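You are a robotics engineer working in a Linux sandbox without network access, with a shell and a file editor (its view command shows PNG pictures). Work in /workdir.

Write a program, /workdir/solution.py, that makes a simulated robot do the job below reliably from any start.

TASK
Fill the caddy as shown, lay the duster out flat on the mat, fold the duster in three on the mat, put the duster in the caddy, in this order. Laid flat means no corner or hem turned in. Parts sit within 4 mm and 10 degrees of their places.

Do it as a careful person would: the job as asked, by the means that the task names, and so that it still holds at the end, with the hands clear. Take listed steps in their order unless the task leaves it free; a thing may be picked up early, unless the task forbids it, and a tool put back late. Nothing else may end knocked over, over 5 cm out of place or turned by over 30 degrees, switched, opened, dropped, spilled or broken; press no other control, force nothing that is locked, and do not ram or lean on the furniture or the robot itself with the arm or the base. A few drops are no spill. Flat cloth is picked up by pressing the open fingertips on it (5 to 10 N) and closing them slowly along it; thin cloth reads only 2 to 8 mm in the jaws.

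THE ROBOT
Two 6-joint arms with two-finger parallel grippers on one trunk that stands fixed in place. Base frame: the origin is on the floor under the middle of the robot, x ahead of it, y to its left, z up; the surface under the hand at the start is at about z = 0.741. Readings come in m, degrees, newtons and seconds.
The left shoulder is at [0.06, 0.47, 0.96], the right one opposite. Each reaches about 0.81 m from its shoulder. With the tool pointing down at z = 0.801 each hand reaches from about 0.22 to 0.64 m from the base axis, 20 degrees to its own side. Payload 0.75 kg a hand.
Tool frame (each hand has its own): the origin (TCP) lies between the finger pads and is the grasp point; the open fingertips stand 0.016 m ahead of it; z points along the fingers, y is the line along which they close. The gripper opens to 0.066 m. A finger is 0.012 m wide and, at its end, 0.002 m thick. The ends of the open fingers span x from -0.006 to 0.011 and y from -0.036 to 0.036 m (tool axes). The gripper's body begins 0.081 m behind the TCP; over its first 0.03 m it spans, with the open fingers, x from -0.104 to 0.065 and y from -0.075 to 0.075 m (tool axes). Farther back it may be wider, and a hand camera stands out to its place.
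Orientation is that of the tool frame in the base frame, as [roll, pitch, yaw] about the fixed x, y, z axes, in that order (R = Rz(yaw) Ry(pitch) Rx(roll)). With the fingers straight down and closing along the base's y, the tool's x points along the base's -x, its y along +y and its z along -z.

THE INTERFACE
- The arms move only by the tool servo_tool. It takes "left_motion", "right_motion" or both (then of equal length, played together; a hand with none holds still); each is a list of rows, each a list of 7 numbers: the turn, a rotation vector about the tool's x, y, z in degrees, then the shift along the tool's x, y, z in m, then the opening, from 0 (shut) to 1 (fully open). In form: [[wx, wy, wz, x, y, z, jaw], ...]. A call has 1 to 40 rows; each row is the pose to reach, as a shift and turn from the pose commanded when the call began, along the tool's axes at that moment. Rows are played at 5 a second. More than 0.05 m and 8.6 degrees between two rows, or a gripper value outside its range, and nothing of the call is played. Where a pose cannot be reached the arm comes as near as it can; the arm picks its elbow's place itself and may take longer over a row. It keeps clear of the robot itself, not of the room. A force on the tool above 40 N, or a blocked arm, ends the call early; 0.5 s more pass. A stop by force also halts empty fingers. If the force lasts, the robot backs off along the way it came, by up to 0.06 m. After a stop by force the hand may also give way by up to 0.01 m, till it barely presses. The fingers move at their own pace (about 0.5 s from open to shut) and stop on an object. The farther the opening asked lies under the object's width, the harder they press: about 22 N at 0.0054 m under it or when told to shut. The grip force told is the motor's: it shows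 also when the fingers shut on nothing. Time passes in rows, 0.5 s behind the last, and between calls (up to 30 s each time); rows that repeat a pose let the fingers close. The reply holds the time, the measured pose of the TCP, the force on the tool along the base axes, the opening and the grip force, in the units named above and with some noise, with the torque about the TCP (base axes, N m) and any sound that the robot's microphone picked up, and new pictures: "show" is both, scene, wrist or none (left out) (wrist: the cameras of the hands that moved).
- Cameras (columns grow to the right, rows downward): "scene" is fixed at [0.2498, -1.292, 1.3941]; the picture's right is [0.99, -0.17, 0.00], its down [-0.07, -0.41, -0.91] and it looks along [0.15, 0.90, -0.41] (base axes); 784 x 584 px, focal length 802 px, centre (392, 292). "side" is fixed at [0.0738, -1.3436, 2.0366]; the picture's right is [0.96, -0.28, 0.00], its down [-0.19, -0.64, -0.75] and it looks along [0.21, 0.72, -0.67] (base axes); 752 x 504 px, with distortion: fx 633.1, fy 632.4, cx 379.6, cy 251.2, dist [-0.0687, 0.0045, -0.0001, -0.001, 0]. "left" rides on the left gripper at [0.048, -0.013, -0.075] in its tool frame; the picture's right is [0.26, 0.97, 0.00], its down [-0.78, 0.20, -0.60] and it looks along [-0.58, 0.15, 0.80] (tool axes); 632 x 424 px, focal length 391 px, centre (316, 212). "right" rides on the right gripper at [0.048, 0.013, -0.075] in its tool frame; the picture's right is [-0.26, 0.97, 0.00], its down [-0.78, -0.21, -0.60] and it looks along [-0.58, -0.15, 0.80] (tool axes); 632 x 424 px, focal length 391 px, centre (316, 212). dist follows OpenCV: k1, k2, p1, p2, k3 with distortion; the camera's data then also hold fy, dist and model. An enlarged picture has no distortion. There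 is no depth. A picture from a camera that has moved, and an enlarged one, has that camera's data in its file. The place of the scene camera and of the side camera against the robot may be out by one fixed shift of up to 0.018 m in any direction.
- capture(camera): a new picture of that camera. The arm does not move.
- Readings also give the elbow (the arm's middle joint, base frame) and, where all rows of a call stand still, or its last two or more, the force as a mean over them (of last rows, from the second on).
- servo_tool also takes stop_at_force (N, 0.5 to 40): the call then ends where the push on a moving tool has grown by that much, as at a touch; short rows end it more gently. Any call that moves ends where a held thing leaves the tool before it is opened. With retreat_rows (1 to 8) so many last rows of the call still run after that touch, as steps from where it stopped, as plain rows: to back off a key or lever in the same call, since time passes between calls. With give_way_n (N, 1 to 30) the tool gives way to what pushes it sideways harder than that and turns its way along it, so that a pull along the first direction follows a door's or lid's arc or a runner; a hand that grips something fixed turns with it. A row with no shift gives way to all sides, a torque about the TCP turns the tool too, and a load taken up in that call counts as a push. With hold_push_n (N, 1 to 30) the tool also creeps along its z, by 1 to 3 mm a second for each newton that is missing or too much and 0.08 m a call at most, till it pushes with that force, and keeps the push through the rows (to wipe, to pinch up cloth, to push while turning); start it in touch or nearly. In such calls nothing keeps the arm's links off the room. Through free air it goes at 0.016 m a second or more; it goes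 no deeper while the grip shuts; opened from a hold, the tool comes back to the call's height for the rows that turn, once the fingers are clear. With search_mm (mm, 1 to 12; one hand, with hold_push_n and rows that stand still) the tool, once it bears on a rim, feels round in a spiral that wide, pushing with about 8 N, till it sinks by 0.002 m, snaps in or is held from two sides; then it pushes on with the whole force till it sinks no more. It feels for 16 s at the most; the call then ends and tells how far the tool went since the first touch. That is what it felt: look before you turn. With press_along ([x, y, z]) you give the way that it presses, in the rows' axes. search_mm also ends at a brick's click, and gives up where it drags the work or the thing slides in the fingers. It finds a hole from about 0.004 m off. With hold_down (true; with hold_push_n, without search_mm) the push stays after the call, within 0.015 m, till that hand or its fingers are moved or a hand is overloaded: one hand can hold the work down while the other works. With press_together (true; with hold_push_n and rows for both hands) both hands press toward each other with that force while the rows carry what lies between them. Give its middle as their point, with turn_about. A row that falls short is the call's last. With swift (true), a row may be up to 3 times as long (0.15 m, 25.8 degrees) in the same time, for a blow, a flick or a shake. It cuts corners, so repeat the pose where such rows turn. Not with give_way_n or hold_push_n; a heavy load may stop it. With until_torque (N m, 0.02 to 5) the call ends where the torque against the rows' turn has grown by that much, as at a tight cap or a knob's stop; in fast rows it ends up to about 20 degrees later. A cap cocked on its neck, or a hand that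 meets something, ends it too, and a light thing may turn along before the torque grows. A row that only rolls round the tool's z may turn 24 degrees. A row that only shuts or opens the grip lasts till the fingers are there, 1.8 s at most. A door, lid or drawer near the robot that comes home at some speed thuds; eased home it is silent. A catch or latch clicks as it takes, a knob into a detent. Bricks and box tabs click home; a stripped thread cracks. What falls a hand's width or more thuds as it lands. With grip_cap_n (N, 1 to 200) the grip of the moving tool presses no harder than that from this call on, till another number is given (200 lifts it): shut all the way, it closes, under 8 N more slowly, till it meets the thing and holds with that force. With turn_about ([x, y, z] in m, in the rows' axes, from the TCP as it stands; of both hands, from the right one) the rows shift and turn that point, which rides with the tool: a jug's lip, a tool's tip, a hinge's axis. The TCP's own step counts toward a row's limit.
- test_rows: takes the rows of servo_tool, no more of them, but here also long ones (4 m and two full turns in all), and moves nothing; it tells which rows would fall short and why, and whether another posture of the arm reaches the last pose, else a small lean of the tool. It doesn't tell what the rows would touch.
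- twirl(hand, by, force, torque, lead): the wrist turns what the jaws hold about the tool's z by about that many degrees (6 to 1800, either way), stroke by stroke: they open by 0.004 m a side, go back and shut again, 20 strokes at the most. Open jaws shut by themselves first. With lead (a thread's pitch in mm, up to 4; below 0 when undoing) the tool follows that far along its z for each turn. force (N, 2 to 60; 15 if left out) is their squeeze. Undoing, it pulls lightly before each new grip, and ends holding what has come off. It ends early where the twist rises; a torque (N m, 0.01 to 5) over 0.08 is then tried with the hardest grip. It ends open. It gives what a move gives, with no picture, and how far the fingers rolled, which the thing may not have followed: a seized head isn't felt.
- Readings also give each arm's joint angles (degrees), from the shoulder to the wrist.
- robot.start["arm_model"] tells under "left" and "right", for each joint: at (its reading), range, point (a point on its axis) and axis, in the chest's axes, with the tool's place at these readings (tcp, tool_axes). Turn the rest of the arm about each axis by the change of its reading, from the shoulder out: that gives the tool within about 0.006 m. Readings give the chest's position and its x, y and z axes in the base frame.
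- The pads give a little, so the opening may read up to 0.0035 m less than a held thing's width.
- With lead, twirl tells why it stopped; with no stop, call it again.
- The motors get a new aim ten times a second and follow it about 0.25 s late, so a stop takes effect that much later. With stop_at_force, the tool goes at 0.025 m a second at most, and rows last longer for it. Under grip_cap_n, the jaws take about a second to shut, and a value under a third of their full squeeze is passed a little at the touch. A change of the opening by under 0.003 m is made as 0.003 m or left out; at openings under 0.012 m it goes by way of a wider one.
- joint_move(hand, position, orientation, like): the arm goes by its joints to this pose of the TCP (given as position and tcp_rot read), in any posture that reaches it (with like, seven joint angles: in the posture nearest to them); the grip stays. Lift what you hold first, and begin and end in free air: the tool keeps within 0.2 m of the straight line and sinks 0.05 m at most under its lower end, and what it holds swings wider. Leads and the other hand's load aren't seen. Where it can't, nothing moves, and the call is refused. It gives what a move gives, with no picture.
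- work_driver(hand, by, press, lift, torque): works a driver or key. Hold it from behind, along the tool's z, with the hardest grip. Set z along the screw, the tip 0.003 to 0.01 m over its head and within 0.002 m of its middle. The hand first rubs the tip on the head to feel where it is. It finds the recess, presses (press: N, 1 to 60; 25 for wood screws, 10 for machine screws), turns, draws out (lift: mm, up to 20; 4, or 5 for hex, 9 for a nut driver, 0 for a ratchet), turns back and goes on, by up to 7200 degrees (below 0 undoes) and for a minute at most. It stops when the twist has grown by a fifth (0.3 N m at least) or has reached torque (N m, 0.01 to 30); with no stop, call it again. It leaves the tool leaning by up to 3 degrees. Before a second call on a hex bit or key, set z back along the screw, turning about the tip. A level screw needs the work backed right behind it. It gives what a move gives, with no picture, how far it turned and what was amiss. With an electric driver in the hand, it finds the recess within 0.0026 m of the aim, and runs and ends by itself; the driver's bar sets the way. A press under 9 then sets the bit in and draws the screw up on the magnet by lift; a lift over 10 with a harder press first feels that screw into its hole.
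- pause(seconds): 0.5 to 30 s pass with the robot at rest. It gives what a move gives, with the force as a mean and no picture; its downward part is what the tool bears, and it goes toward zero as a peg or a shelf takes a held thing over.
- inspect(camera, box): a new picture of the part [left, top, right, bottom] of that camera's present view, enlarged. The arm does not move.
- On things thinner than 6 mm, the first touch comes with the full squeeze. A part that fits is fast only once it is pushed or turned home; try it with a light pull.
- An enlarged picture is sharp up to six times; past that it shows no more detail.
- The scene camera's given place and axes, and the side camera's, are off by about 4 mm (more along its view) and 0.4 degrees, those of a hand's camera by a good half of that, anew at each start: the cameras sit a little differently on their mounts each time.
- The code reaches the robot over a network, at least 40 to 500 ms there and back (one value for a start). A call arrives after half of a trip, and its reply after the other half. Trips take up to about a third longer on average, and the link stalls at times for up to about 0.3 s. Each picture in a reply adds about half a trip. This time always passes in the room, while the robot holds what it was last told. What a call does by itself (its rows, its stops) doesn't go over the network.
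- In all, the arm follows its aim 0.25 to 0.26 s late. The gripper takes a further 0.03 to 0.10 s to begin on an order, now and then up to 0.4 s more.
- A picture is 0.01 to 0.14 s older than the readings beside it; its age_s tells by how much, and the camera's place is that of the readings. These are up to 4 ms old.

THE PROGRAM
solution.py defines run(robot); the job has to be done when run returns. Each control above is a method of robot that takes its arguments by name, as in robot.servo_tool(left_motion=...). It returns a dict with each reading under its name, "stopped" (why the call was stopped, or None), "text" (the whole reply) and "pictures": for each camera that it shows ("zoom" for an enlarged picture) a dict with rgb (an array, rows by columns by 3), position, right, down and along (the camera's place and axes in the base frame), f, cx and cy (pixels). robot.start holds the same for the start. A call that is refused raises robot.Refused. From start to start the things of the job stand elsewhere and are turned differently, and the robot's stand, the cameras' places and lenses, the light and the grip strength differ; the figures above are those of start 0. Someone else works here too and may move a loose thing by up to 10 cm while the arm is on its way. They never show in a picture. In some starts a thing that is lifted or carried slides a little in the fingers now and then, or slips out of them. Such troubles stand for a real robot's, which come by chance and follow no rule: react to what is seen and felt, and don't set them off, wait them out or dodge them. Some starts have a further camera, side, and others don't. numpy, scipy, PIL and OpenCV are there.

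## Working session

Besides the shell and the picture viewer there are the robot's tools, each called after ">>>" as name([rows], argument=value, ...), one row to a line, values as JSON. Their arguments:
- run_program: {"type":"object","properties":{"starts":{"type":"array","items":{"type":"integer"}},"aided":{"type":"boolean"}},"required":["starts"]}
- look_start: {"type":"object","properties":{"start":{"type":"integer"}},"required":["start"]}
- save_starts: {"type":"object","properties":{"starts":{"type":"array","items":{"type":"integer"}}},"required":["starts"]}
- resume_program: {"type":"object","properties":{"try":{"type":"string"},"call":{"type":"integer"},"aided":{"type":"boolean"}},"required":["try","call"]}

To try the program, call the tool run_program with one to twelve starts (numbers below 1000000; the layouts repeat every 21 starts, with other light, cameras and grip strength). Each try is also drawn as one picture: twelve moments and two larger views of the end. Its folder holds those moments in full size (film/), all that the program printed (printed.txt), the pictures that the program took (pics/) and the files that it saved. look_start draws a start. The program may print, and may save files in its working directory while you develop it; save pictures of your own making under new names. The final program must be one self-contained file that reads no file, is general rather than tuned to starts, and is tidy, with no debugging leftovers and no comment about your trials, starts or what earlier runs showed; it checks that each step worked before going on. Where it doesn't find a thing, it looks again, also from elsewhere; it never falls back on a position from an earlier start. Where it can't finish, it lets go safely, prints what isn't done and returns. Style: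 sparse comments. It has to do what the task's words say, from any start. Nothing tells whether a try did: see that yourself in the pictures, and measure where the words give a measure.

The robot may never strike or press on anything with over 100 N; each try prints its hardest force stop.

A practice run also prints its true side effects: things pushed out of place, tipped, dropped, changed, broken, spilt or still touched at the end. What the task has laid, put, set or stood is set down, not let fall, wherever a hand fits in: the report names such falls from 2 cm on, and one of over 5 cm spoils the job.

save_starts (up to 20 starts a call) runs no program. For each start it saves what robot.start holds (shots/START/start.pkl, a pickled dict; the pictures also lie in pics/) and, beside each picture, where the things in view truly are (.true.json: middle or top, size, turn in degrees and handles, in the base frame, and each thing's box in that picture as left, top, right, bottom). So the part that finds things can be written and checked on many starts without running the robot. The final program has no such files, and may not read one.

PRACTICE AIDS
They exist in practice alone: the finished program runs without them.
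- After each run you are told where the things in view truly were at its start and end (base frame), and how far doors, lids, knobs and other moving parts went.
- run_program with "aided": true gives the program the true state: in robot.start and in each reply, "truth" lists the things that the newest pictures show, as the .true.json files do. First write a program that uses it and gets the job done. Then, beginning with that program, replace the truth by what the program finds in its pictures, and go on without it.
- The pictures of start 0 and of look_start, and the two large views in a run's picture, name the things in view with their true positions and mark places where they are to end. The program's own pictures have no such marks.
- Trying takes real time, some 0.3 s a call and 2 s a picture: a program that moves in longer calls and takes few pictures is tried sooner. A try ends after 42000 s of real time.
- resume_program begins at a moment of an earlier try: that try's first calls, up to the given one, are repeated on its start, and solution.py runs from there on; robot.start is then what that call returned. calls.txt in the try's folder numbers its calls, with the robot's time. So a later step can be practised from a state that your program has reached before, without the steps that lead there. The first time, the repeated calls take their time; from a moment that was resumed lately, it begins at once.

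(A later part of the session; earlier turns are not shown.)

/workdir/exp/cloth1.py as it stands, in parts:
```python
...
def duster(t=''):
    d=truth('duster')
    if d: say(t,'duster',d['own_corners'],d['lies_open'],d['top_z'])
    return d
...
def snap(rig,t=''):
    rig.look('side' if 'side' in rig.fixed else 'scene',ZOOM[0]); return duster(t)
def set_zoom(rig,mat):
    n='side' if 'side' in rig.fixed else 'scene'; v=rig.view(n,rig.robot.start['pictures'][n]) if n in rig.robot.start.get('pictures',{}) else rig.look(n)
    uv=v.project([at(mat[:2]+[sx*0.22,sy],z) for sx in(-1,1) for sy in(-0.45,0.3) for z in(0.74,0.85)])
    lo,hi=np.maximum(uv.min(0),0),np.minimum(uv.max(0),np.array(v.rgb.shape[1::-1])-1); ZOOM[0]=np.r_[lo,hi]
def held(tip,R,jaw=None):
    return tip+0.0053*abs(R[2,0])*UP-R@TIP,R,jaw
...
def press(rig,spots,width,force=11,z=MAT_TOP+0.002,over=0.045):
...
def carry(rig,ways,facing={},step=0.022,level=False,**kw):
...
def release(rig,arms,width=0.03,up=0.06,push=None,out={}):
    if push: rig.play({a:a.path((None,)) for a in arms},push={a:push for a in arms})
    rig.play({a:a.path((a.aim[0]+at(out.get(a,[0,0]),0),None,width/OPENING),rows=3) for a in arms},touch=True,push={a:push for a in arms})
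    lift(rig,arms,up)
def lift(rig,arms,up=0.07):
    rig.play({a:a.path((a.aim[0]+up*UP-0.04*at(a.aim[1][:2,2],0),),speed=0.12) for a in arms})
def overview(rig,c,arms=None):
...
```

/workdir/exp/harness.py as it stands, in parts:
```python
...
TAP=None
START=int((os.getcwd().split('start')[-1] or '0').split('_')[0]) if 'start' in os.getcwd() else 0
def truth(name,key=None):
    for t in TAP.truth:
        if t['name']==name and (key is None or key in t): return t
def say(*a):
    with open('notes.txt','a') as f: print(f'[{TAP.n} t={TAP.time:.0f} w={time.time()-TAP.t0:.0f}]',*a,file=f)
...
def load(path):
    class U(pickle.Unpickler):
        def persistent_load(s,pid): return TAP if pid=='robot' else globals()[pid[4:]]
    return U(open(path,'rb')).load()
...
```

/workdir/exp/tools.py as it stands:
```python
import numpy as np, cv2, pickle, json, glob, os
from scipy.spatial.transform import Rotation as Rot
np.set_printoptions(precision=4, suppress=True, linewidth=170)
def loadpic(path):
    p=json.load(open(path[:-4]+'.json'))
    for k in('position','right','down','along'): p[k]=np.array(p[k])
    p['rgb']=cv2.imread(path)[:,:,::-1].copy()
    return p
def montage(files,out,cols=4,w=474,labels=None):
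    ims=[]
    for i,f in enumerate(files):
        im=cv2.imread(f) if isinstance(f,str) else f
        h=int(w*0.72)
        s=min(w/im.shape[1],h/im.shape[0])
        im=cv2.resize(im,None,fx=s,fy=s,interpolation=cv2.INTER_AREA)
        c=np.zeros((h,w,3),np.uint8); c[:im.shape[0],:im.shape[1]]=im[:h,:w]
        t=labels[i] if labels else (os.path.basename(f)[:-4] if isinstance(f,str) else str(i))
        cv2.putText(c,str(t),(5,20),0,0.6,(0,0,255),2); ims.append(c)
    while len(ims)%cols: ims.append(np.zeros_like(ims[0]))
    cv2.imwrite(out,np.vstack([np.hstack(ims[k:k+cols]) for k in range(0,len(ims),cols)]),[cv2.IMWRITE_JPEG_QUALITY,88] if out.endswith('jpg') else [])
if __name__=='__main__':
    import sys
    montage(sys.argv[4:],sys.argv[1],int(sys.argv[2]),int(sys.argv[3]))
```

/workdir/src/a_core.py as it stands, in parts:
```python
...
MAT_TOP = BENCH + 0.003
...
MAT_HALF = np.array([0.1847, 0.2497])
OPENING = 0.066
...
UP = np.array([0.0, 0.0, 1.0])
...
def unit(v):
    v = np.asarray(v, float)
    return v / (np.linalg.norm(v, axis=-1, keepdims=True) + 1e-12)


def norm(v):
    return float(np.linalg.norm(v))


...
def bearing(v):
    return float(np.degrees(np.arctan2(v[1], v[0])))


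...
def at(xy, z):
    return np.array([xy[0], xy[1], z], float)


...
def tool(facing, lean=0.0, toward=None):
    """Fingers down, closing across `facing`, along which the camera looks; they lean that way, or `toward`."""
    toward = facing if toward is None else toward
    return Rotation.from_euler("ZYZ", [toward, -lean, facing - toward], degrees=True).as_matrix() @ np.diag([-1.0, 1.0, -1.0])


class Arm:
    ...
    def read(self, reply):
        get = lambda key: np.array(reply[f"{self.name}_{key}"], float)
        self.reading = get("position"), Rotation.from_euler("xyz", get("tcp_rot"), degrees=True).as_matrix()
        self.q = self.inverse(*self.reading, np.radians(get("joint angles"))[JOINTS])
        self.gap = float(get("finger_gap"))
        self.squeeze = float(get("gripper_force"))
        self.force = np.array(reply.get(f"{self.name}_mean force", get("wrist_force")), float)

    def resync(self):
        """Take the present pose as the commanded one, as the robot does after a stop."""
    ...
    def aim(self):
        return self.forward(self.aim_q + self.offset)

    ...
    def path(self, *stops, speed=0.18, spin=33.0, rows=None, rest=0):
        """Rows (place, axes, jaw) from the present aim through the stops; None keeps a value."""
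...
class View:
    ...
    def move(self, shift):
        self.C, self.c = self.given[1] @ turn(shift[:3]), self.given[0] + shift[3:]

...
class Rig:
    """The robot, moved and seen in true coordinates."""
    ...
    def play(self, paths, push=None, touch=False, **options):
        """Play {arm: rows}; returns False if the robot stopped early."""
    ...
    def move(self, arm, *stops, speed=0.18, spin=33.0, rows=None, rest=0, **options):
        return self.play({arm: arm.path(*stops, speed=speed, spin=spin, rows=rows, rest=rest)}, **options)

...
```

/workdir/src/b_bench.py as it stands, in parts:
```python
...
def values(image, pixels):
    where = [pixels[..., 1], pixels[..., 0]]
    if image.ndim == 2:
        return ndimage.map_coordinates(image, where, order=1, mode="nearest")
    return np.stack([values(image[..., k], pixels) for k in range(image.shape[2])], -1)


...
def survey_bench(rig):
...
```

>>> run_program(starts=[1,2,3,6,22,4], aided=true)

```text
start 1: the program ran to its end; ended at 90 s after 60 calls; force stops 0; side effects: none; picture: runs/010_start1/film.png
truly, at the start (base frame, m): caddy middle [0.428, -0.366, 0.755], turned -91.0 degrees; beeswax tin middle [0.372, 0.317, 0.757], turned -152.0 degrees; cork rubbing block middle [0.358, 0.399, 0.758], turned 89.0 degrees; pale filler stick middle [0.317, 0.439, 0.765], turned 110.0 degrees; dark filler stick middle [0.273, 0.319, 0.765], turned -7.0 degrees; small oil bottle middle [0.281, 0.382, 0.781], turned -141.0 degrees; duster middle [0.534, 0.378, 0.752], its own corners [[0.413, 0.481, 0.741], [0.462, 0.261, 0.746], [0.633, 0.311, 0.742], [0.626, 0.48, 0.742]], 51% lying open; mat top [0.44, 0.015, 0.743], turned -90.0 degrees; caddy top [0.428, -0.398,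 0.746], turned -91.0 degrees; leaflet middle [0.769, 0.22, 0.873], turned -90.0 degrees
truly, at the end (base frame, m): caddy middle [0.428, -0.366, 0.755], turned -91.0 degrees; beeswax tin middle [0.372, 0.317, 0.757], turned -152.0 degrees; cork rubbing block middle [0.358, 0.399, 0.758], turned 89.0 degrees; pale filler stick middle [0.317, 0.439, 0.765], turned 110.0 degrees; dark filler stick middle [0.273, 0.319, 0.765], turned -7.0 degrees; small oil bottle middle [0.281, 0.382, 0.781], turned -141.0 degrees; duster middle [0.48, -0.084, 0.755], its own corners [[0.513, 0.004, 0.748], [0.352, -0.117, 0.746], [0.579, -0.07, 0.744], [0.516, 0.003, 0.751]], 32% lying open; mat top [0.44, 0.015, 0.743], turned -90.0 degrees; caddy top [0.428, -0.398, 0.746], turned -91.0 degrees

start 2: the program ran to its end; ended at 93 s after 57 calls; force stops 0; side effects: none; picture: runs/010_start2/film.png
truly, at the start (base frame, m): caddy middle [0.431, -0.354, 0.755], turned -91.0 degrees; beeswax tin middle [0.295, 0.369, 0.757], turned -100.0 degrees; cork rubbing block middle [0.305, 0.453, 0.758], turned -177.0 degrees; pale filler stick middle [0.378, 0.318, 0.765], turned 72.0 degrees; dark filler stick middle [0.311, 0.298, 0.765], turned 113.0 degrees; small oil bottle middle [0.364, 0.408, 0.781], turned 61.0 degrees; duster middle [0.534, 0.378, 0.752], its own corners [[0.413, 0.481, 0.741], [0.462, 0.26, 0.746], [0.633, 0.311, 0.742], [0.626, 0.48, 0.742]], 51% lying open; mat top [0.44, 0.015, 0.743], turned -90.0 degrees; caddy top [0.431, -0.386, 0.746], turned -91.0 degrees; leaflet middle [0.769, 0.22, 0.873], turned -90.0 degrees
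truly, at the end (base frame, m): caddy middle [0.431, -0.354, 0.755], turned -91.0 degrees; beeswax tin middle [0.295, 0.369, 0.757], turned -100.0 degrees; cork rubbing block middle [0.305, 0.453, 0.758], turned -177.0 degrees; pale filler stick middle [0.33, 0.279, 0.748], turned -103.0 degrees; dark filler stick middle [0.311, 0.299, 0.765], turned 113.0 degrees; small oil bottle middle [0.364, 0.408, 0.781], turned 61.0 degrees; duster middle [0.438, 0.063, 0.749], its own corners [[0.269, 0.133, 0.748], [0.354, -0.097, 0.744], [0.549, 0.054, 0.744], [0.516, 0.121, 0.758]], 67% lying open; mat top [0.44, 0.015, 0.743], turned -90.0 degrees; caddy top [0.431, -0.386, 0.746], turned -91.0 degrees

start 3: the program ran to its end; ended at 94 s after 60 calls; force stops 0; side effects: none; picture: runs/010_start3/film.png
truly, at the start (base frame, m): caddy middle [0.425, -0.35, 0.755], turned -87.0 degrees; beeswax tin middle [0.327, 0.356, 0.757], turned -75.0 degrees; cork rubbing block middle [0.395, 0.435, 0.758], turned 137.0 degrees; pale filler stick middle [0.427, 0.336, 0.765], turned 91.0 degrees; dark filler stick middle [0.429, 0.278, 0.765], turned -4.0 degrees; small oil bottle middle [0.274, 0.291, 0.781], turned 145.0 degrees; duster middle [0.534, 0.378, 0.752], its own corners [[0.413, 0.481, 0.741], [0.462, 0.26, 0.746], [0.633, 0.311, 0.742], [0.626, 0.48, 0.742]], 51% lying open; mat top [0.44, 0.015, 0.743], turned -90.0 degrees; caddy top [0.427, -0.382, 0.746], turned -87.0 degrees
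truly, at the end (base frame, m): caddy middle [0.425, -0.35, 0.755], turned -87.0 degrees; beeswax tin middle [0.327, 0.356, 0.757], turned -75.0 degrees; cork rubbing block middle [0.395, 0.435, 0.758], turned 137.0 degrees; pale filler stick middle [0.426, 0.335, 0.765], turned 89.0 degrees; dark filler stick middle [0.429, 0.278, 0.765], turned -5.0 degrees; small oil bottle middle [0.274, 0.291, 0.781], turned 145.0 degrees; duster middle [0.453, 0.031, 0.751], its own corners [[0.299, 0.142, 0.761], [0.479, 0.056, 0.748], [0.522, -0.121, 0.75], [0.538, 0.121, 0.744]], 53% lying open; mat top [0.44, 0.015, 0.743], turned -90.0 degrees; caddy top [0.427, -0.382, 0.746], turned -87.0 degrees

start 6: the program ran to its end; ended at 66 s after 46 calls; force stops 0; side effects: none; picture: runs/010_start6/film.png
truly, at the start (base frame, m): caddy middle [0.456, -0.354, 0.755], turned -86.0 degrees; beeswax tin middle [0.359, 0.306, 0.757], turned 98.0 degrees; cork rubbing block middle [0.376, 0.382, 0.758], turned -84.0 degrees; pale filler stick middle [0.285, 0.343, 0.765], turned -25.0 degrees; dark filler stick middle [0.299, 0.466, 0.765], turned -80.0 degrees; small oil bottle middle [0.31, 0.399, 0.781], turned 162.0 degrees; duster middle [0.534, 0.378, 0.752], its own corners [[0.413, 0.481, 0.741], [0.462, 0.26, 0.746], [0.633, 0.311, 0.742], [0.626, 0.48, 0.742]], 51% lying open; mat top [0.44, 0.015, 0.743], turned -90.0 degrees; caddy top [0.459, -0.386, 0.746], turned -86.0 degrees
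truly, at the end (base frame, m): caddy middle [0.456, -0.354, 0.755], turned -86.0 degrees; beeswax tin middle [0.359, 0.306, 0.757], turned 98.0 degrees; cork rubbing block middle [0.376, 0.382, 0.758], turned -84.0 degrees; pale filler stick middle [0.285, 0.343, 0.765], turned -25.0 degrees; dark filler stick middle [0.299, 0.466, 0.765], turned -80.0 degrees; small oil bottle middle [0.31, 0.399, 0.781], turned 162.0 degrees; duster middle [0.448, 0.074, 0.75], its own corners [[0.48, 0.268, 0.747], [0.36, 0.048, 0.747], [0.407, -0.093, 0.746], [0.595, 0.025, 0.745]], 61% lying open; mat top [0.44, 0.015, 0.743], turned -90.0 degrees; caddy top [0.459, -0.386, 0.746], turned -86.0 degrees

start 22: the program ran to its end; ended at 81 s after 46 calls; force stops 0; side effects: none; picture: runs/010_start22/film.png
truly, at the start (base frame, m): caddy middle [0.428, -0.366, 0.755], turned -91.0 degrees; beeswax tin middle [0.372, 0.317, 0.757], turned -152.0 degrees; cork rubbing block middle [0.358, 0.399, 0.758], turned 89.0 degrees; pale filler stick middle [0.318, 0.439, 0.765], turned 110.0 degrees; dark filler stick middle [0.273, 0.319, 0.765], turned -7.0 degrees; small oil bottle middle [0.281, 0.382, 0.781], turned -141.0 degrees; duster middle [0.534, 0.378, 0.752], its own corners [[0.413, 0.481, 0.741], [0.462, 0.26, 0.746], [0.633, 0.311, 0.742], [0.626, 0.48, 0.742]], 51% lying open; mat top [0.44, 0.015, 0.743], turned -90.0 degrees; caddy top [0.428, -0.398, 0.746], turned -91.0 degrees
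truly, at the end (base frame, m): caddy middle [0.428, -0.366, 0.755], turned -91.0 degrees; beeswax tin middle [0.372, 0.317, 0.757], turned -152.0 degrees; cork rubbing block middle [0.358, 0.399, 0.758], turned 89.0 degrees; pale filler stick middle [0.318, 0.439, 0.765], turned 110.0 degrees; dark filler stick middle [0.273, 0.319, 0.765], turned -7.0 degrees; small oil bottle middle [0.281, 0.382, 0.781], turned -141.0 degrees; duster middle [0.366, 0.095, 0.755], its own corners [[0.404, 0.163, 0.744], [0.261, 0.023, 0.744], [0.332, 0.139, 0.744], [0.55, 0.115, 0.752]], 44% lying open; mat top [0.44, 0.015, 0.743], turned -90.0 degrees; caddy top [0.428, -0.398, 0.746], turned -91.0 degrees

start 4: the program ran to its end; ended at 82 s after 45 calls; force stops 1, the hardest at 43 N; side effects: none; picture: runs/010_start4/film.png
truly, at the start (base frame, m): caddy middle [0.515, -0.253, 0.755], turned -85.0 degrees; beeswax tin middle [0.365, 0.569, 0.757], turned -173.0 degrees; cork rubbing block middle [0.443, 0.508, 0.759], turned -127.0 degrees; pale filler stick middle [0.425, 0.432, 0.765], turned 39.0 degrees; dark filler stick middle [0.289, 0.3, 0.765], turned -56.0 degrees; small oil bottle middle [0.354, 0.451, 0.781], turned 31.0 degrees; duster middle [0.579, 0.453, 0.741], its own corners [[0.43, 0.59, 0.741], [0.438, 0.312, 0.744], [0.721, 0.32, 0.741], [0.71, 0.599, 0.741]], 100% lying open; mat top [0.49, 0.115, 0.743], turned -90.0 degrees; caddy top [0.518, -0.285, 0.746], turned -85.0 degrees
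truly, at the end (base frame, m): caddy middle [0.515, -0.253, 0.755], turned -85.0 degrees; beeswax tin middle [0.365, 0.569, 0.757], turned -173.0 degrees; cork rubbing block middle [0.36, 0.109, 0.762], turned -102.0 degrees; pale filler stick middle [0.34, 0.36, 0.751], turned -169.0 degrees; dark filler stick middle [0.289, 0.3, 0.765], turned -56.0 degrees; small oil bottle middle [0.354, 0.451, 0.781], turned 31.0 degrees; duster middle [0.495, 0.062, 0.744], its own corners [[0.32, 0.152, 0.753], [0.396, -0.103, 0.744], [0.665, -0.032, 0.744], [0.583, 0.237, 0.744]], 100% lying open; mat top [0.49, 0.115, 0.743], turned -90.0 degrees; caddy top [0.518, -0.285, 0.746], turned -85.0 degrees
```

```bash
cd /workdir && for s in 1 2 3 6 22 4; do echo == $s; cat runs/010_start$s/printed.txt | tail -3; grep -E "shut|carried|STOP|duster" runs/010_start$s/notes.txt | sed -e 's/array//g' -e 's/ w=[0-9]*//' -e 's/  */ /g' | cut -c1-170 | tail -n +4; done
```

```text
== 1
[30 t=43] dragged duster [[0.271, 0.155, 0.75], [0.359, -0.095, 0.744], [0.541, 0.052, 0.745], [0.534, 0.232, 0.746]] 0.8 0.771
[37 t=58] shut [('left', 0.0021, 21.0), ('right', 0.0062, 3.2)]
[38 t=62] carried True [('left', 0.0018, ([ 7., -4., 3.]), ([ 9., -6., 9.])), ('right', 0.0023, ([ 4., 25., -6.]), ([-26., 31., -2.]))]
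[39 t=63] carried True [('left', 0.0018, ([ 14., -15., 4.]), ([10., -8., 7.])), ('right', 0.003, ([-26., 3., 5.]), ([-24., 29., -1.]))]
[44 t=69] p1 duster [[0.507, -0.001, 0.753], [0.359, -0.112, 0.744], [0.58, -0.07, 0.744], [0.515, 0.005, 0.747]] 0.32 0.789
[50 t=78] STOPPED stopped in row 3 (right hand): the held thing left the tool; the commanded pose is now the measured one
[51 t=80] shut [('left', 0.0, 5.1), ('right', 0.0, 7.6)]
[52 t=83] carried True [('left', 0.0, ([ 16., -13., -7.]), ([ 0., -0., 7.])), ('right', 0.0, ([ 7., 10., -4.]), ([-1., -0., -1.]))]
[53 t=84] carried True [('left', 0.0, ([-15., 11., 4.]), ([ 1., -1., -1.])), ('right', 0.0, ([-4., -4., 4.]), ([-1., -0., 1.]))]
[58 t=89] p2 duster [[0.513, 0.004, 0.748], [0.352, -0.117, 0.746], [0.579, -0.07, 0.744], [0.516, 0.003, 0.751]] 0.32 0.788
== 2
[31 t=43] dragged duster [[0.281, 0.163, 0.748], [0.356, -0.09, 0.744], [0.547, 0.049, 0.744], [0.55, 0.22, 0.746]] 0.79 0.772
[37 t=57] shut [('left', 0.0018, 20.2), ('right', 0.0, 10.8)]
[38 t=61] carried True [('left', 0.0018, ([-16., 14., 3.]), ([ 1., 0., -2.])), ('right', 0.0, ([12., 8., -6.]), ([1., 2., 3.]))]
[39 t=62] carried True [('left', 0.0018, ([2., 0., 5.]), ([ 1., -1., 2.])), ('right', 0.0, ([5., 4., 4.]), ([-0., -0., -0.]))]
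[44 t=69] p1 duster [[0.283, 0.167, 0.748], [0.361, -0.091, 0.744], [0.549, 0.055, 0.744], [0.53, 0.121, 0.758]] 0.71 0.772
[48 t=82] shut [('left', 0.0064, 3.5), ('right', 0.0046, 3.0)]
[49 t=83] STOPPED stopped in row 4 (right hand): the held thing left the tool; the commanded pose is now the measured one
[49 t=83] carried False [('left', 0.0016, ([ 4., -6., 1.]), ([0., 0., 0.])), ('right', 0.0, ([-10., -13., 2.]), ([0., 0., 0.]))]
[50 t=86] carried True [('left', 0.0016, ([-5., 11., 8.]), ([1., 3., 1.])), ('right', 0.0, ([ 9., 11., -5.]), ([ 2., 1., -2.]))]
[55 t=91] p2 duster [[0.269, 0.133, 0.748], [0.354, -0.097, 0.744], [0.549, 0.054, 0.744], [0.516, 0.121, 0.758]] 0.67 0.772
== 3
[30 t=40] dragged duster [[0.306, 0.168, 0.749], [0.357, -0.091, 0.744], [0.552, 0.041, 0.744], [0.55, 0.218, 0.745]] 0.75 0.777
[35 t=52] shut [('left', 0.0016, 29.3), ('right', 0.0059, 3.4)]
[36 t=54] STOPPED stopped in row 4 (right hand): the held thing left the tool; the commanded pose is now the measured one
[36 t=54] carried False [('left', 0.002, ([-1., 0., 0.]), ([0., 0., 0.])), ('right', 0.0, ([0., 1., 0.]), ([0., 0., 0.]))]
[37 t=54] hung duster [[0.311, 0.164, 0.788], [0.35, -0.095, 0.744], [0.552, 0.04, 0.745], [0.55, 0.218, 0.745]] 0.72 0.789
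[39 t=58] shaken duster [[0.311, 0.163, 0.788], [0.321, -0.068, 0.744], [0.546, 0.029, 0.744], [0.482, 0.248, 0.745]] 0.71 0.791
[40 t=65] carried True [('left', 0.0016, ([ 2., -2., 4.]), ([ 0., 1., -0.])), ('right', 0.0, ([2., 3., 4.]), ([1., 0., 2.]))]
[45 t=71] h1 duster [[0.267, 0.135, 0.747], [0.446, 0.148, 0.744], [0.541, 0.024, 0.744], [0.539, 0.167, 0.744]] 0.38 0.793
[50 t=80] STOPPED stopped in row 3 (right hand): the held thing left the tool; the commanded pose is now the measured one
[51 t=81] shut [('left', 0.002, 25.2), ('right', 0.0016, 29.5)]
[52 t=84] carried True [('left', 0.002, ([-8., -6., 4.]), ([-10., -25., 9.])), ('right', 0.002, ([15., 28., -6.]), ([-12., 28., 15.]))]
[53 t=86] carried True [('left', 0.002, ([-15., -9., 3.]), ([-14., -25., 4.])), ('right', 0.002, ([-4., 20., 5.]), ([-14., 25., 3.]))]
[58 t=92] p2 duster [[0.299, 0.142, 0.761], [0.479, 0.056, 0.748], [0.522, -0.121, 0.75], [0.538, 0.121, 0.744]] 0.53 0.778
== 6
[30 t=44] dragged duster [[0.48, 0.267, 0.747], [0.355, 0.061, 0.747], [0.403, -0.094, 0.746], [0.595, 0.025, 0.745]] 0.6 0.776
[36 t=52] shut [('left', 0.0, 25.9), ('right', 0.0, 26.0)]
[37 t=55] carried True [('left', 0.0, ([-18., 13., -8.]), ([ -7., -10., 5.])), ('right', 0.0, ([-17., -12., -6.]), ([-5., 12., 0.]))]
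[38 t=55] hung duster [[0.48, 0.268, 0.747], [0.36, 0.048, 0.747], [0.407, -0.093, 0.746], [0.595, 0.025, 0.745]] 0.61 0.778
[39 t=60] carried True [('left', 0.0, ([ 1., -2., 5.]), ([-1., -4., 1.])), ('right', 0.0, ([1., 2., 5.]), ([-3., 4., 2.]))]
[44 t=65] h1 duster [[0.48, 0.268, 0.747], [0.36, 0.048, 0.747], [0.407, -0.093, 0.746], [0.595, 0.025, 0.745]] 0.61 0.778
== 22
[30 t=46] dragged duster [[0.276, 0.156, 0.751], [0.361, -0.092, 0.744], [0.528, 0.076, 0.744], [0.539, 0.228, 0.746]] 0.78 0.767
[36 t=64] shut [('left', 0.0013, 32.8), ('right', 0.0, 16.7)]
[37 t=68] carried True [('left', 0.0013, ([ 5., -8., 0.]), ([ 1., 1., -0.])), ('right', 0.0, ([ 2., 1., -7.]), ([ 3., -1., -2.]))]
[38 t=68] hung duster [[0.249, 0.189, 0.825], [0.268, 0.013, 0.744], [0.245, 0.185, 0.796], [0.282, 0.114, 1.057]] 0.2 1.057
[39 t=73] carried True [('left', 0.0013, ([-16., 12., 3.]), ([-2., -0., 2.])), ('right', 0.0, ([-15., -11., 2.]), ([-4., 2., -0.]))]
[44 t=80] h1 duster [[0.404, 0.163, 0.744], [0.261, 0.023, 0.744], [0.332, 0.139, 0.744], [0.55, 0.115, 0.752]] 0.44 0.788
== 4
[31 t=50] dragged duster [[0.322, 0.157, 0.744], [0.401, -0.092, 0.744], [0.669, -0.029, 0.744], [0.585, 0.238, 0.744]] 1.0 0.753
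[35 t=63] shut [('left', 0.0058, 3.8), ('right', 0.0, 26.3)]
[36 t=65] STOPPED stopped in row 5 (left hand): the held thing left the tool; the commanded pose is now the measured one
[36 t=65] carried False [('left', 0.0, ([ 6., -5., 1.]), ([0., 0., 0.])), ('right', 0.0, ([-7., -8., -1.]), ([0., 0., 0.]))]
[37 t=65] hung duster [[0.324, 0.152, 0.761], [0.396, -0.102, 0.744], [0.665, -0.032, 0.744], [0.583, 0.237, 0.744]] 0.98 0.761
[38 t=73] carried True [('left', 0.0, ([22., 1., 30.]), ([32., -0., 34.])), ('right', 0.0, ([ 8., 11., -5.]), ([0., 0., 3.]))]
[39 t=74] STOPPED stopped in row 1 (left hand): the force on the tool passed its limit at 43 N (the readings are from after the stop); the commanded pose is now the mea
[43 t=80] h1 duster [[0.32, 0.152, 0.753], [0.396, -0.103, 0.744], [0.665, -0.032, 0.744], [0.583, 0.237, 0.744]] 1.0 0.753
```

```bash
cd /workdir && for s in 6 4 2; do echo == $s; grep -E "press|shut" runs/010_start$s/notes.txt | sed -e 's/array//g' -e 's/ w=[0-9]*//' -e 's/  */ /g' | cut -c1-190; done; python3 - <<'E'
import pickle,numpy as np
L=pickle.load(open('runs/010_start6/log.pkl','rb'))
for i in range(33,38):
    n,kw,r=L[i]
    print(i,n,r.get('time'),[round(x[-1],3) for x in kw.get('right_motion',[])][-5:],r.get('left_finger_gap'),r.get('right_finger_gap'))
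print(L[36][2]['text'][:1200])
E
python3 exp/tools.py v/a.jpg 3 560 runs/010_start6/pics/*_right.png runs/010_start4/pics/03*_right.png >/dev/null; ls runs/010_start6/pics/*right.png runs/010_start4/pics/*right.png | tr '\n' ' '
```

```text
== 6
[23 t=25] press [('left', 11, ([-16.2, 3.9, 17.3]), ([-1.1, 0.8, 1.3]), 6)]
[24 t=32] shut [('left', 0.008, 9.5)]
[35 t=50] press [('left', 11, ([-4.4, 23.1, 15.1]), ([ 5.6, 7.2, -1.6]), 0), ('right', 11, ([ -6.6, -22. , 13.7]), ([ 5. , -2. , 1.1]), 0)]
[36 t=52] shut [('left', 0.0, 25.9), ('right', 0.0, 26.0)]
== 4
[23 t=33] press [('left', 11, ([-4.4, 2.1, 22.5]), ([-1.3, -0.3, 3.4]), 0)]
[24 t=34] press [('left', np.float64(3.5), ([-11.5, 5. , 17.5]), ([-1.3, -0.4, 3.4]), 0)]
[25 t=37] shut [('left', 0.0018, 26.6)]
[34 t=56] press [('left', 11, ([-1. , 3. , 15.7]), ([0.3, 1.6, 0.6]), 0), ('right', 11, ([-7.6, -7.5, 16.6]), ([-2.2, -2. , -0.1]), 0)]
[35 t=63] shut [('left', 0.0058, 3.8), ('right', 0.0, 26.3)]
== 2
[23 t=28] press [('left', 11, ([-9.9, 5.3, 20. ]), ([-2. , 0.1, 1.8]), 0)]
[24 t=29] press [('left', np.float64(6.0), ([-14. , 7.3, 15.2]), ([-1.4, -0.2, 1.8]), 0)]
[25 t=31] shut [('left', 0.0018, 25.8)]
[36 t=50] press [('left', 11, ([-1.4, 1.7, 16.6]), ([-0.8, 0.8, 0.5]), 0), ('right', 11, ([-14.5, -20. , 14.1]), ([ 2.7, -1.1, 0.2]), 37)]
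[37 t=57] shut [('left', 0.0018, 20.2), ('right', 0.0, 10.8)]
[47 t=75] press [('left', 11, ([-2.1, 1.1, 17. ]), ([0.5, 4.3, 0.3]), 0), ('right', 11, ([-6.1, -8.6, 14.5]), ([-1.4, -3.4, -0.6]), 0)]
[48 t=82] shut [('left', 0.0064, 3.5), ('right', 0.0046, 3.0)]
33 servo_tool 48.3 [0.424] 0.0278 0.028
34 servo_tool 49.1 [0.424] 0.0278 0.028
35 servo_tool 50.0 [0.424, 0.424] 0.0275 0.028
36 servo_tool 51.6 [0.318, 0.212, 0.106, 0.0] 0.0 0.0
37 servo_tool 55.4 [0.0, 0.0, 0.0, 0.0, 0.0] 0.0 0.0
time: 51.6
left_position: [0.3896, 0.0655, 0.7565]
left_tcp_rot: [177.2, 1.0, 172.4]
left_wrist_force: [-3.4, 20.5, 14.6]
left_mean force: [-2.57, 20.02, 14.02]
left_moment: [-2.0, 0.95, 1.25]
left_finger_gap: 0.0
left_gripper_force: 25.9
left_joint angles: [51.8, 49.9, 0.0, 70.5, -3.1, 60.9, 45.8]
left_elbow: [0.2252, 0.259, 1.108]
right_position: [0.4196, -0.0734, 0.7605]
right_tcp_rot: [179.8, -1.1, -113.4]
right_wrist_force: [-10.5, -26.9, 12.6]
right_mean force: [-10.34, -25.39, 13.3]
right_moment: [3.34, -0.93, -0.38]
right_finger_gap: 0.0
right_gripper_force: 26.0
right_joint angles: [47.8, 51.9, 0.0, 65.5, -0.2, 63.7, -18.7]
right_elbow: [0.243, -0.2682, 1.0979]
left joints allow a turn about the tool's z of: [20.0, -130.0]
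right joints allow a turn about the tool's z of: [190.0, 0.0]
chest position: [-0.0005, 0.0, 0.9599]
chest axes: [[1.0, 0.0, 0.0004], [0.0, 1.0, 0.0], [-0.0004, 0.0, 1.0]]
runs/010_start4/pics/000_right.png runs/010_start4/pics/003_right.png runs/010_start4/pics/007_right.png runs/010_start4/pics/010_right.png runs/010_start4/pics/014_right.png runs/010_start4/pics/018_right.png runs/010_start4/pics/021_right.png runs/010_start4/pics/038_right.png runs/010_start4/pics/054_right.png runs/010_start6/pics/000_right.png runs/010_start6/pics/003_right.png runs/010_start6/pics/007_right.png runs/010_start6/pics/010_right.png runs/010_start6/pics/014_right.png runs/010_start6/pics/017_right.png runs/010_start6/pics/021_right.png runs/010_start6/pics/037_right.png runs/010_start6/pics/054_right.png 
```

```bash
cd /workdir && python3 - <<'E'
import json,glob,numpy as np,cv2
for s in range(21):
    T={}
    for f in glob.glob(f'shots/{s}/pics/*.true.json'):
        d=json.load(open(f))
        for t in (d if isinstance(d,list) else d.get('things',d)): T.setdefault(t['name']+('_t' if 'top' in t else ''),t)
    c=np.array(T['duster']['own_corners'])[:,:2].astype(np.float32)
    ds=[round(-1000*cv2.pointPolygonTest(c,tuple(map(float,t['centre'][:2])),True)-500*max(t['size'][:2])) for n,t in T.items() if n.split()[-1] in('tin','block','stick','bottle')]
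    print(s,T['mat_t']['top'][:2],T['duster']['lies_open'],'c1',c[1].round(2),'c3',c[3].round(2),'caddy',T['caddy']['centre'][:2],ds)
E
```

```text
0 [0.49, -0.035] 1.0 c1 [0.44 0.17] c3 [0.73 0.44] caddy [0.471, -0.412] [100, 1, 7, 152, 107]
1 [0.44, 0.015] 0.51 c1 [0.46 0.26] c3 [0.63 0.48] caddy [0.428, -0.366] [53, 50, 95, 164, 135]
2 [0.44, 0.015] 0.51 c1 [0.46 0.26] c3 [0.63 0.48] caddy [0.431, -0.354] [116, 90, 61, 131, 49]
3 [0.44, 0.015] 0.51 c1 [0.46 0.26] c3 [0.63 0.48] caddy [0.425, -0.35] [88, 6, 10, 20, 162]
4 [0.49, 0.115] 1.0 c1 [0.44 0.31] c3 [0.71 0.6 ] caddy [0.515, -0.253] [43, -33, 2, 141, 65]
5 [0.44, 0.015] 0.98 c1 [0.38 0.2 ] c3 [0.68 0.43] caddy [0.456, -0.352] [99, -9, 48, 33, -19]
6 [0.44, 0.015] 0.51 c1 [0.46 0.26] c3 [0.63 0.48] caddy [0.456, -0.354] [68, 36, 147, 107, 103]
7 [0.49, -0.035] 1.0 c1 [0.44 0.17] c3 [0.72 0.45] caddy [0.496, -0.408] [35, 58, 139, 144, -6]
8 [0.49, -0.035] 1.0 c1 [0.43 0.18] c3 [0.73 0.42] caddy [0.505, -0.398] [43, -14, 131, 148, 72]
9 [0.44, 0.015] 0.51 c1 [0.46 0.26] c3 [0.63 0.48] caddy [0.469, -0.357] [54, 102, 17, 14, 157]
10 [0.49, -0.035] 0.51 c1 [0.51 0.21] c3 [0.68 0.43] caddy [0.491, -0.415] [100, 8, 12, 147, 121]
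11 [0.49, -0.035] 1.0 c1 [0.46 0.12] c3 [0.72 0.41] caddy [0.502, -0.407] [54, 2, -6, 73, 131]
12 [0.49, -0.035] 0.51 c1 [0.51 0.21] c3 [0.68 0.43] caddy [0.506, -0.425] [97, 10, 77, 178, 38]
13 [0.49, -0.085] 0.51 c1 [0.51 0.16] c3 [0.68 0.38] caddy [0.518, -0.469] [95, 6, 36, 148, 78]
14 [0.49, 0.065] 1.0 c1 [0.45 0.22] c3 [0.7  0.51] caddy [0.474, -0.299] [44, 70, 136, 19, -48]
15 [0.49, -0.035] 0.51 c1 [0.51 0.21] c3 [0.68 0.43] caddy [0.523, -0.412] [162, 45, 76, 184, 117]
16 [0.54, 0.065] 0.51 c1 [0.56 0.31] c3 [0.73 0.53] caddy [0.535, -0.302] [27, 48, 124, 130, 152]
17 [0.49, -0.035] 1.0 c1 [0.45 0.14] c3 [0.72 0.42] caddy [0.494, -0.401] [105, 40, 172, 42, -10]
18 [0.49, -0.035] 0.98 c1 [0.44 0.14] c3 [0.73 0.42] caddy [0.507, -0.416] [-28, 85, 66, 73, 119]
19 [0.49, -0.035] 1.0 c1 [0.43 0.18] c3 [0.72 0.45] caddy [0.525, -0.418] [42, 4, 156, 117, 69]
20 [0.49, -0.035] 1.0 c1 [0.43 0.16] c3 [0.71 0.43] caddy [0.496, -0.414] [99, -31, 63, -20, 10]
```

```bash
cd /workdir && cat > exp/e8.py <<'E'
def shut(rig,arms,w,mode,push):
    j=w/OPENING; lo=0.014/OPENING; kw={}
    if mode=='fast': J=[0.0]
    if mode=='slow': J=list(np.linspace(j,lo,4)[1:])+[0.0]
    if mode=='cap': J=[0.0]; kw=dict(grip_cap_n=7)
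    t0=TAP.time
    if mode=='hold':
        J=list(np.linspace(j,lo,4)[1:])+[0.0,0.0]
        rig.play({a:[a.aim+(j,)]*3+[a.aim+(x,) for x in J] for a in arms},hold_push_n=float(max(push.values())))
        for a in arms: a.resync()
    else: rig.play({a:[a.aim+(x,) for x in J] for a in arms},push=push,**kw)
    log=[[(a.gap,a.squeeze) for a in arms]]
    for k in range(3):
        if mode!='cap' or k:
            if all(a.squeeze>15 and a.gap<0.004 for a in arms) and not rig.stopped: break
        kw=dict(grip_cap_n=200) if mode=='cap' else {}
        rig.play({a:[a.aim+(0.0,)] for a in arms},push=push if mode!='hold' else {},**kw); log.append([(a.gap,a.squeeze) for a in arms])
    return log,round(TAP.time-t0,1)
def main(robot):
    rig=Rig(robot); sv=survey_bench(rig); L,Rr=rig.arms; m=sv.mat; set_zoom(rig,m)
    shift=m[:2]-np.array(truth('mat')['top'][:2]); Z=MAT_TOP+0.002
    x0=m[0]-MAT_HALF[0]+0.015; yc=np.clip(0,m[1]-0.09,m[1]+0.09); mid=np.array([x0+0.14,yc])
    inw=lambda P,k:unit(unit(P[k-1]-P[k])+unit(P[(k+1)%4]-P[k]))
    get=lambda:np.array(truth('duster')['own_corners'])[:,:2]+shift
    snap(rig,'start'); C=get(); g=C[1]+0.035*inw(C,1)
    rig.move(Rr,([0.3,-0.35,1.0],tool(0)))
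    for _ in range(3):
        push=press(rig,{L:(g,-45)},0.04,z=Z); say(shut(rig,[L],0.04,'slow',push))
        if L.gap>0.0008: break
        lift(rig,[L])
    goal=np.array([x0+0.09,-0.09])
    carry(rig,{L:[at(g,0.765),at(goal,0.765),at(goal,Z)]},{L:-55},step=0.03,level=True)
    release(rig,[L],0.04,push=5); overview(rig,mid,[Rr]); duster('dragged')
    I=[('in',w,f,md) for md in('slow','fast','cap') for w,f in((0.045,12),(0.025,5),(0.025,12),(0.045,5))]+[('in',0.045,7,'hold'),('in',0.025,7,'hold')]
    K=lambda md,f:[(p,w,f,md) for _ in range(2) for w in(0.045,0.03) for p in('diag','edge','scoop')]
    trials={0:I,19:I[::-1],21:K('slow',10),40:K('fast',10),42:K('slow',5),61:K('cap',8)}[START]
    for place,w,f,mode in trials:
        C=get(); S={}
        for a,k in((L,0),(Rr,1)):
            e=unit(C[1-k]-C[k]); n=unit(C[3-k]-C[k]); d=inw(C,k)
            if place=='in': S[a]=C[k]+0.035*e+0.08*n,bearing(e)
            if place=='diag': S[a]=C[k]+(w/2+0.01)*d,bearing(d)
            if place=='edge': S[a]=C[k]+(w/2+0.008)*e+0.012*n,bearing(n)
            if place=='scoop': S[a]=C[k]+(w/2-0.008)*d,bearing(d)+a.side*90
            if place=='in': S[a]=S[a][0]-0.02*e,-a.side*80
        if norm(S[L][0]-S[Rr][0])<0.17: say('too close'); break
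        if mode=='hold':
            P={a:held(at(xy,Z+0.002),tool(fa)) for a,(xy,fa) in S.items()}
            rig.play({a:a.path((p+0.04*UP,R,w/OPENING),(p,)) for a,(p,R,_) in P.items()}); push={a:f for a in S}
        else: push=press(rig,S,w,force=f,over=0.03)
        F=[a.force[2] for a in S]; log=shut(rig,rig.arms,w,mode,push)
        for _ in range(2):
            if rig.play({a:a.path((held(at(S[a][0],Z+0.035),a.aim[1])[0],None,0.0),speed=0.1) for a in S},touch=True): break
        say('TRIAL',place,w,f,mode,F,'->',[a.gap for a in S],log)
        rig.play({a:a.path((held(at(S[a][0],Z),a.aim[1])[0],),speed=0.08) for a in S},touch=True)
        release(rig,rig.arms,w,0.03,push=5); duster()
    overview(rig,mid,[Rr,L])
E
cat src/a_core.py src/b_bench.py exp/harness.py exp/cloth1.py exp/e8.py > solution.py; python3 -c "import ast;ast.parse(open('solution.py').read())"
```

```text
(no output)
```

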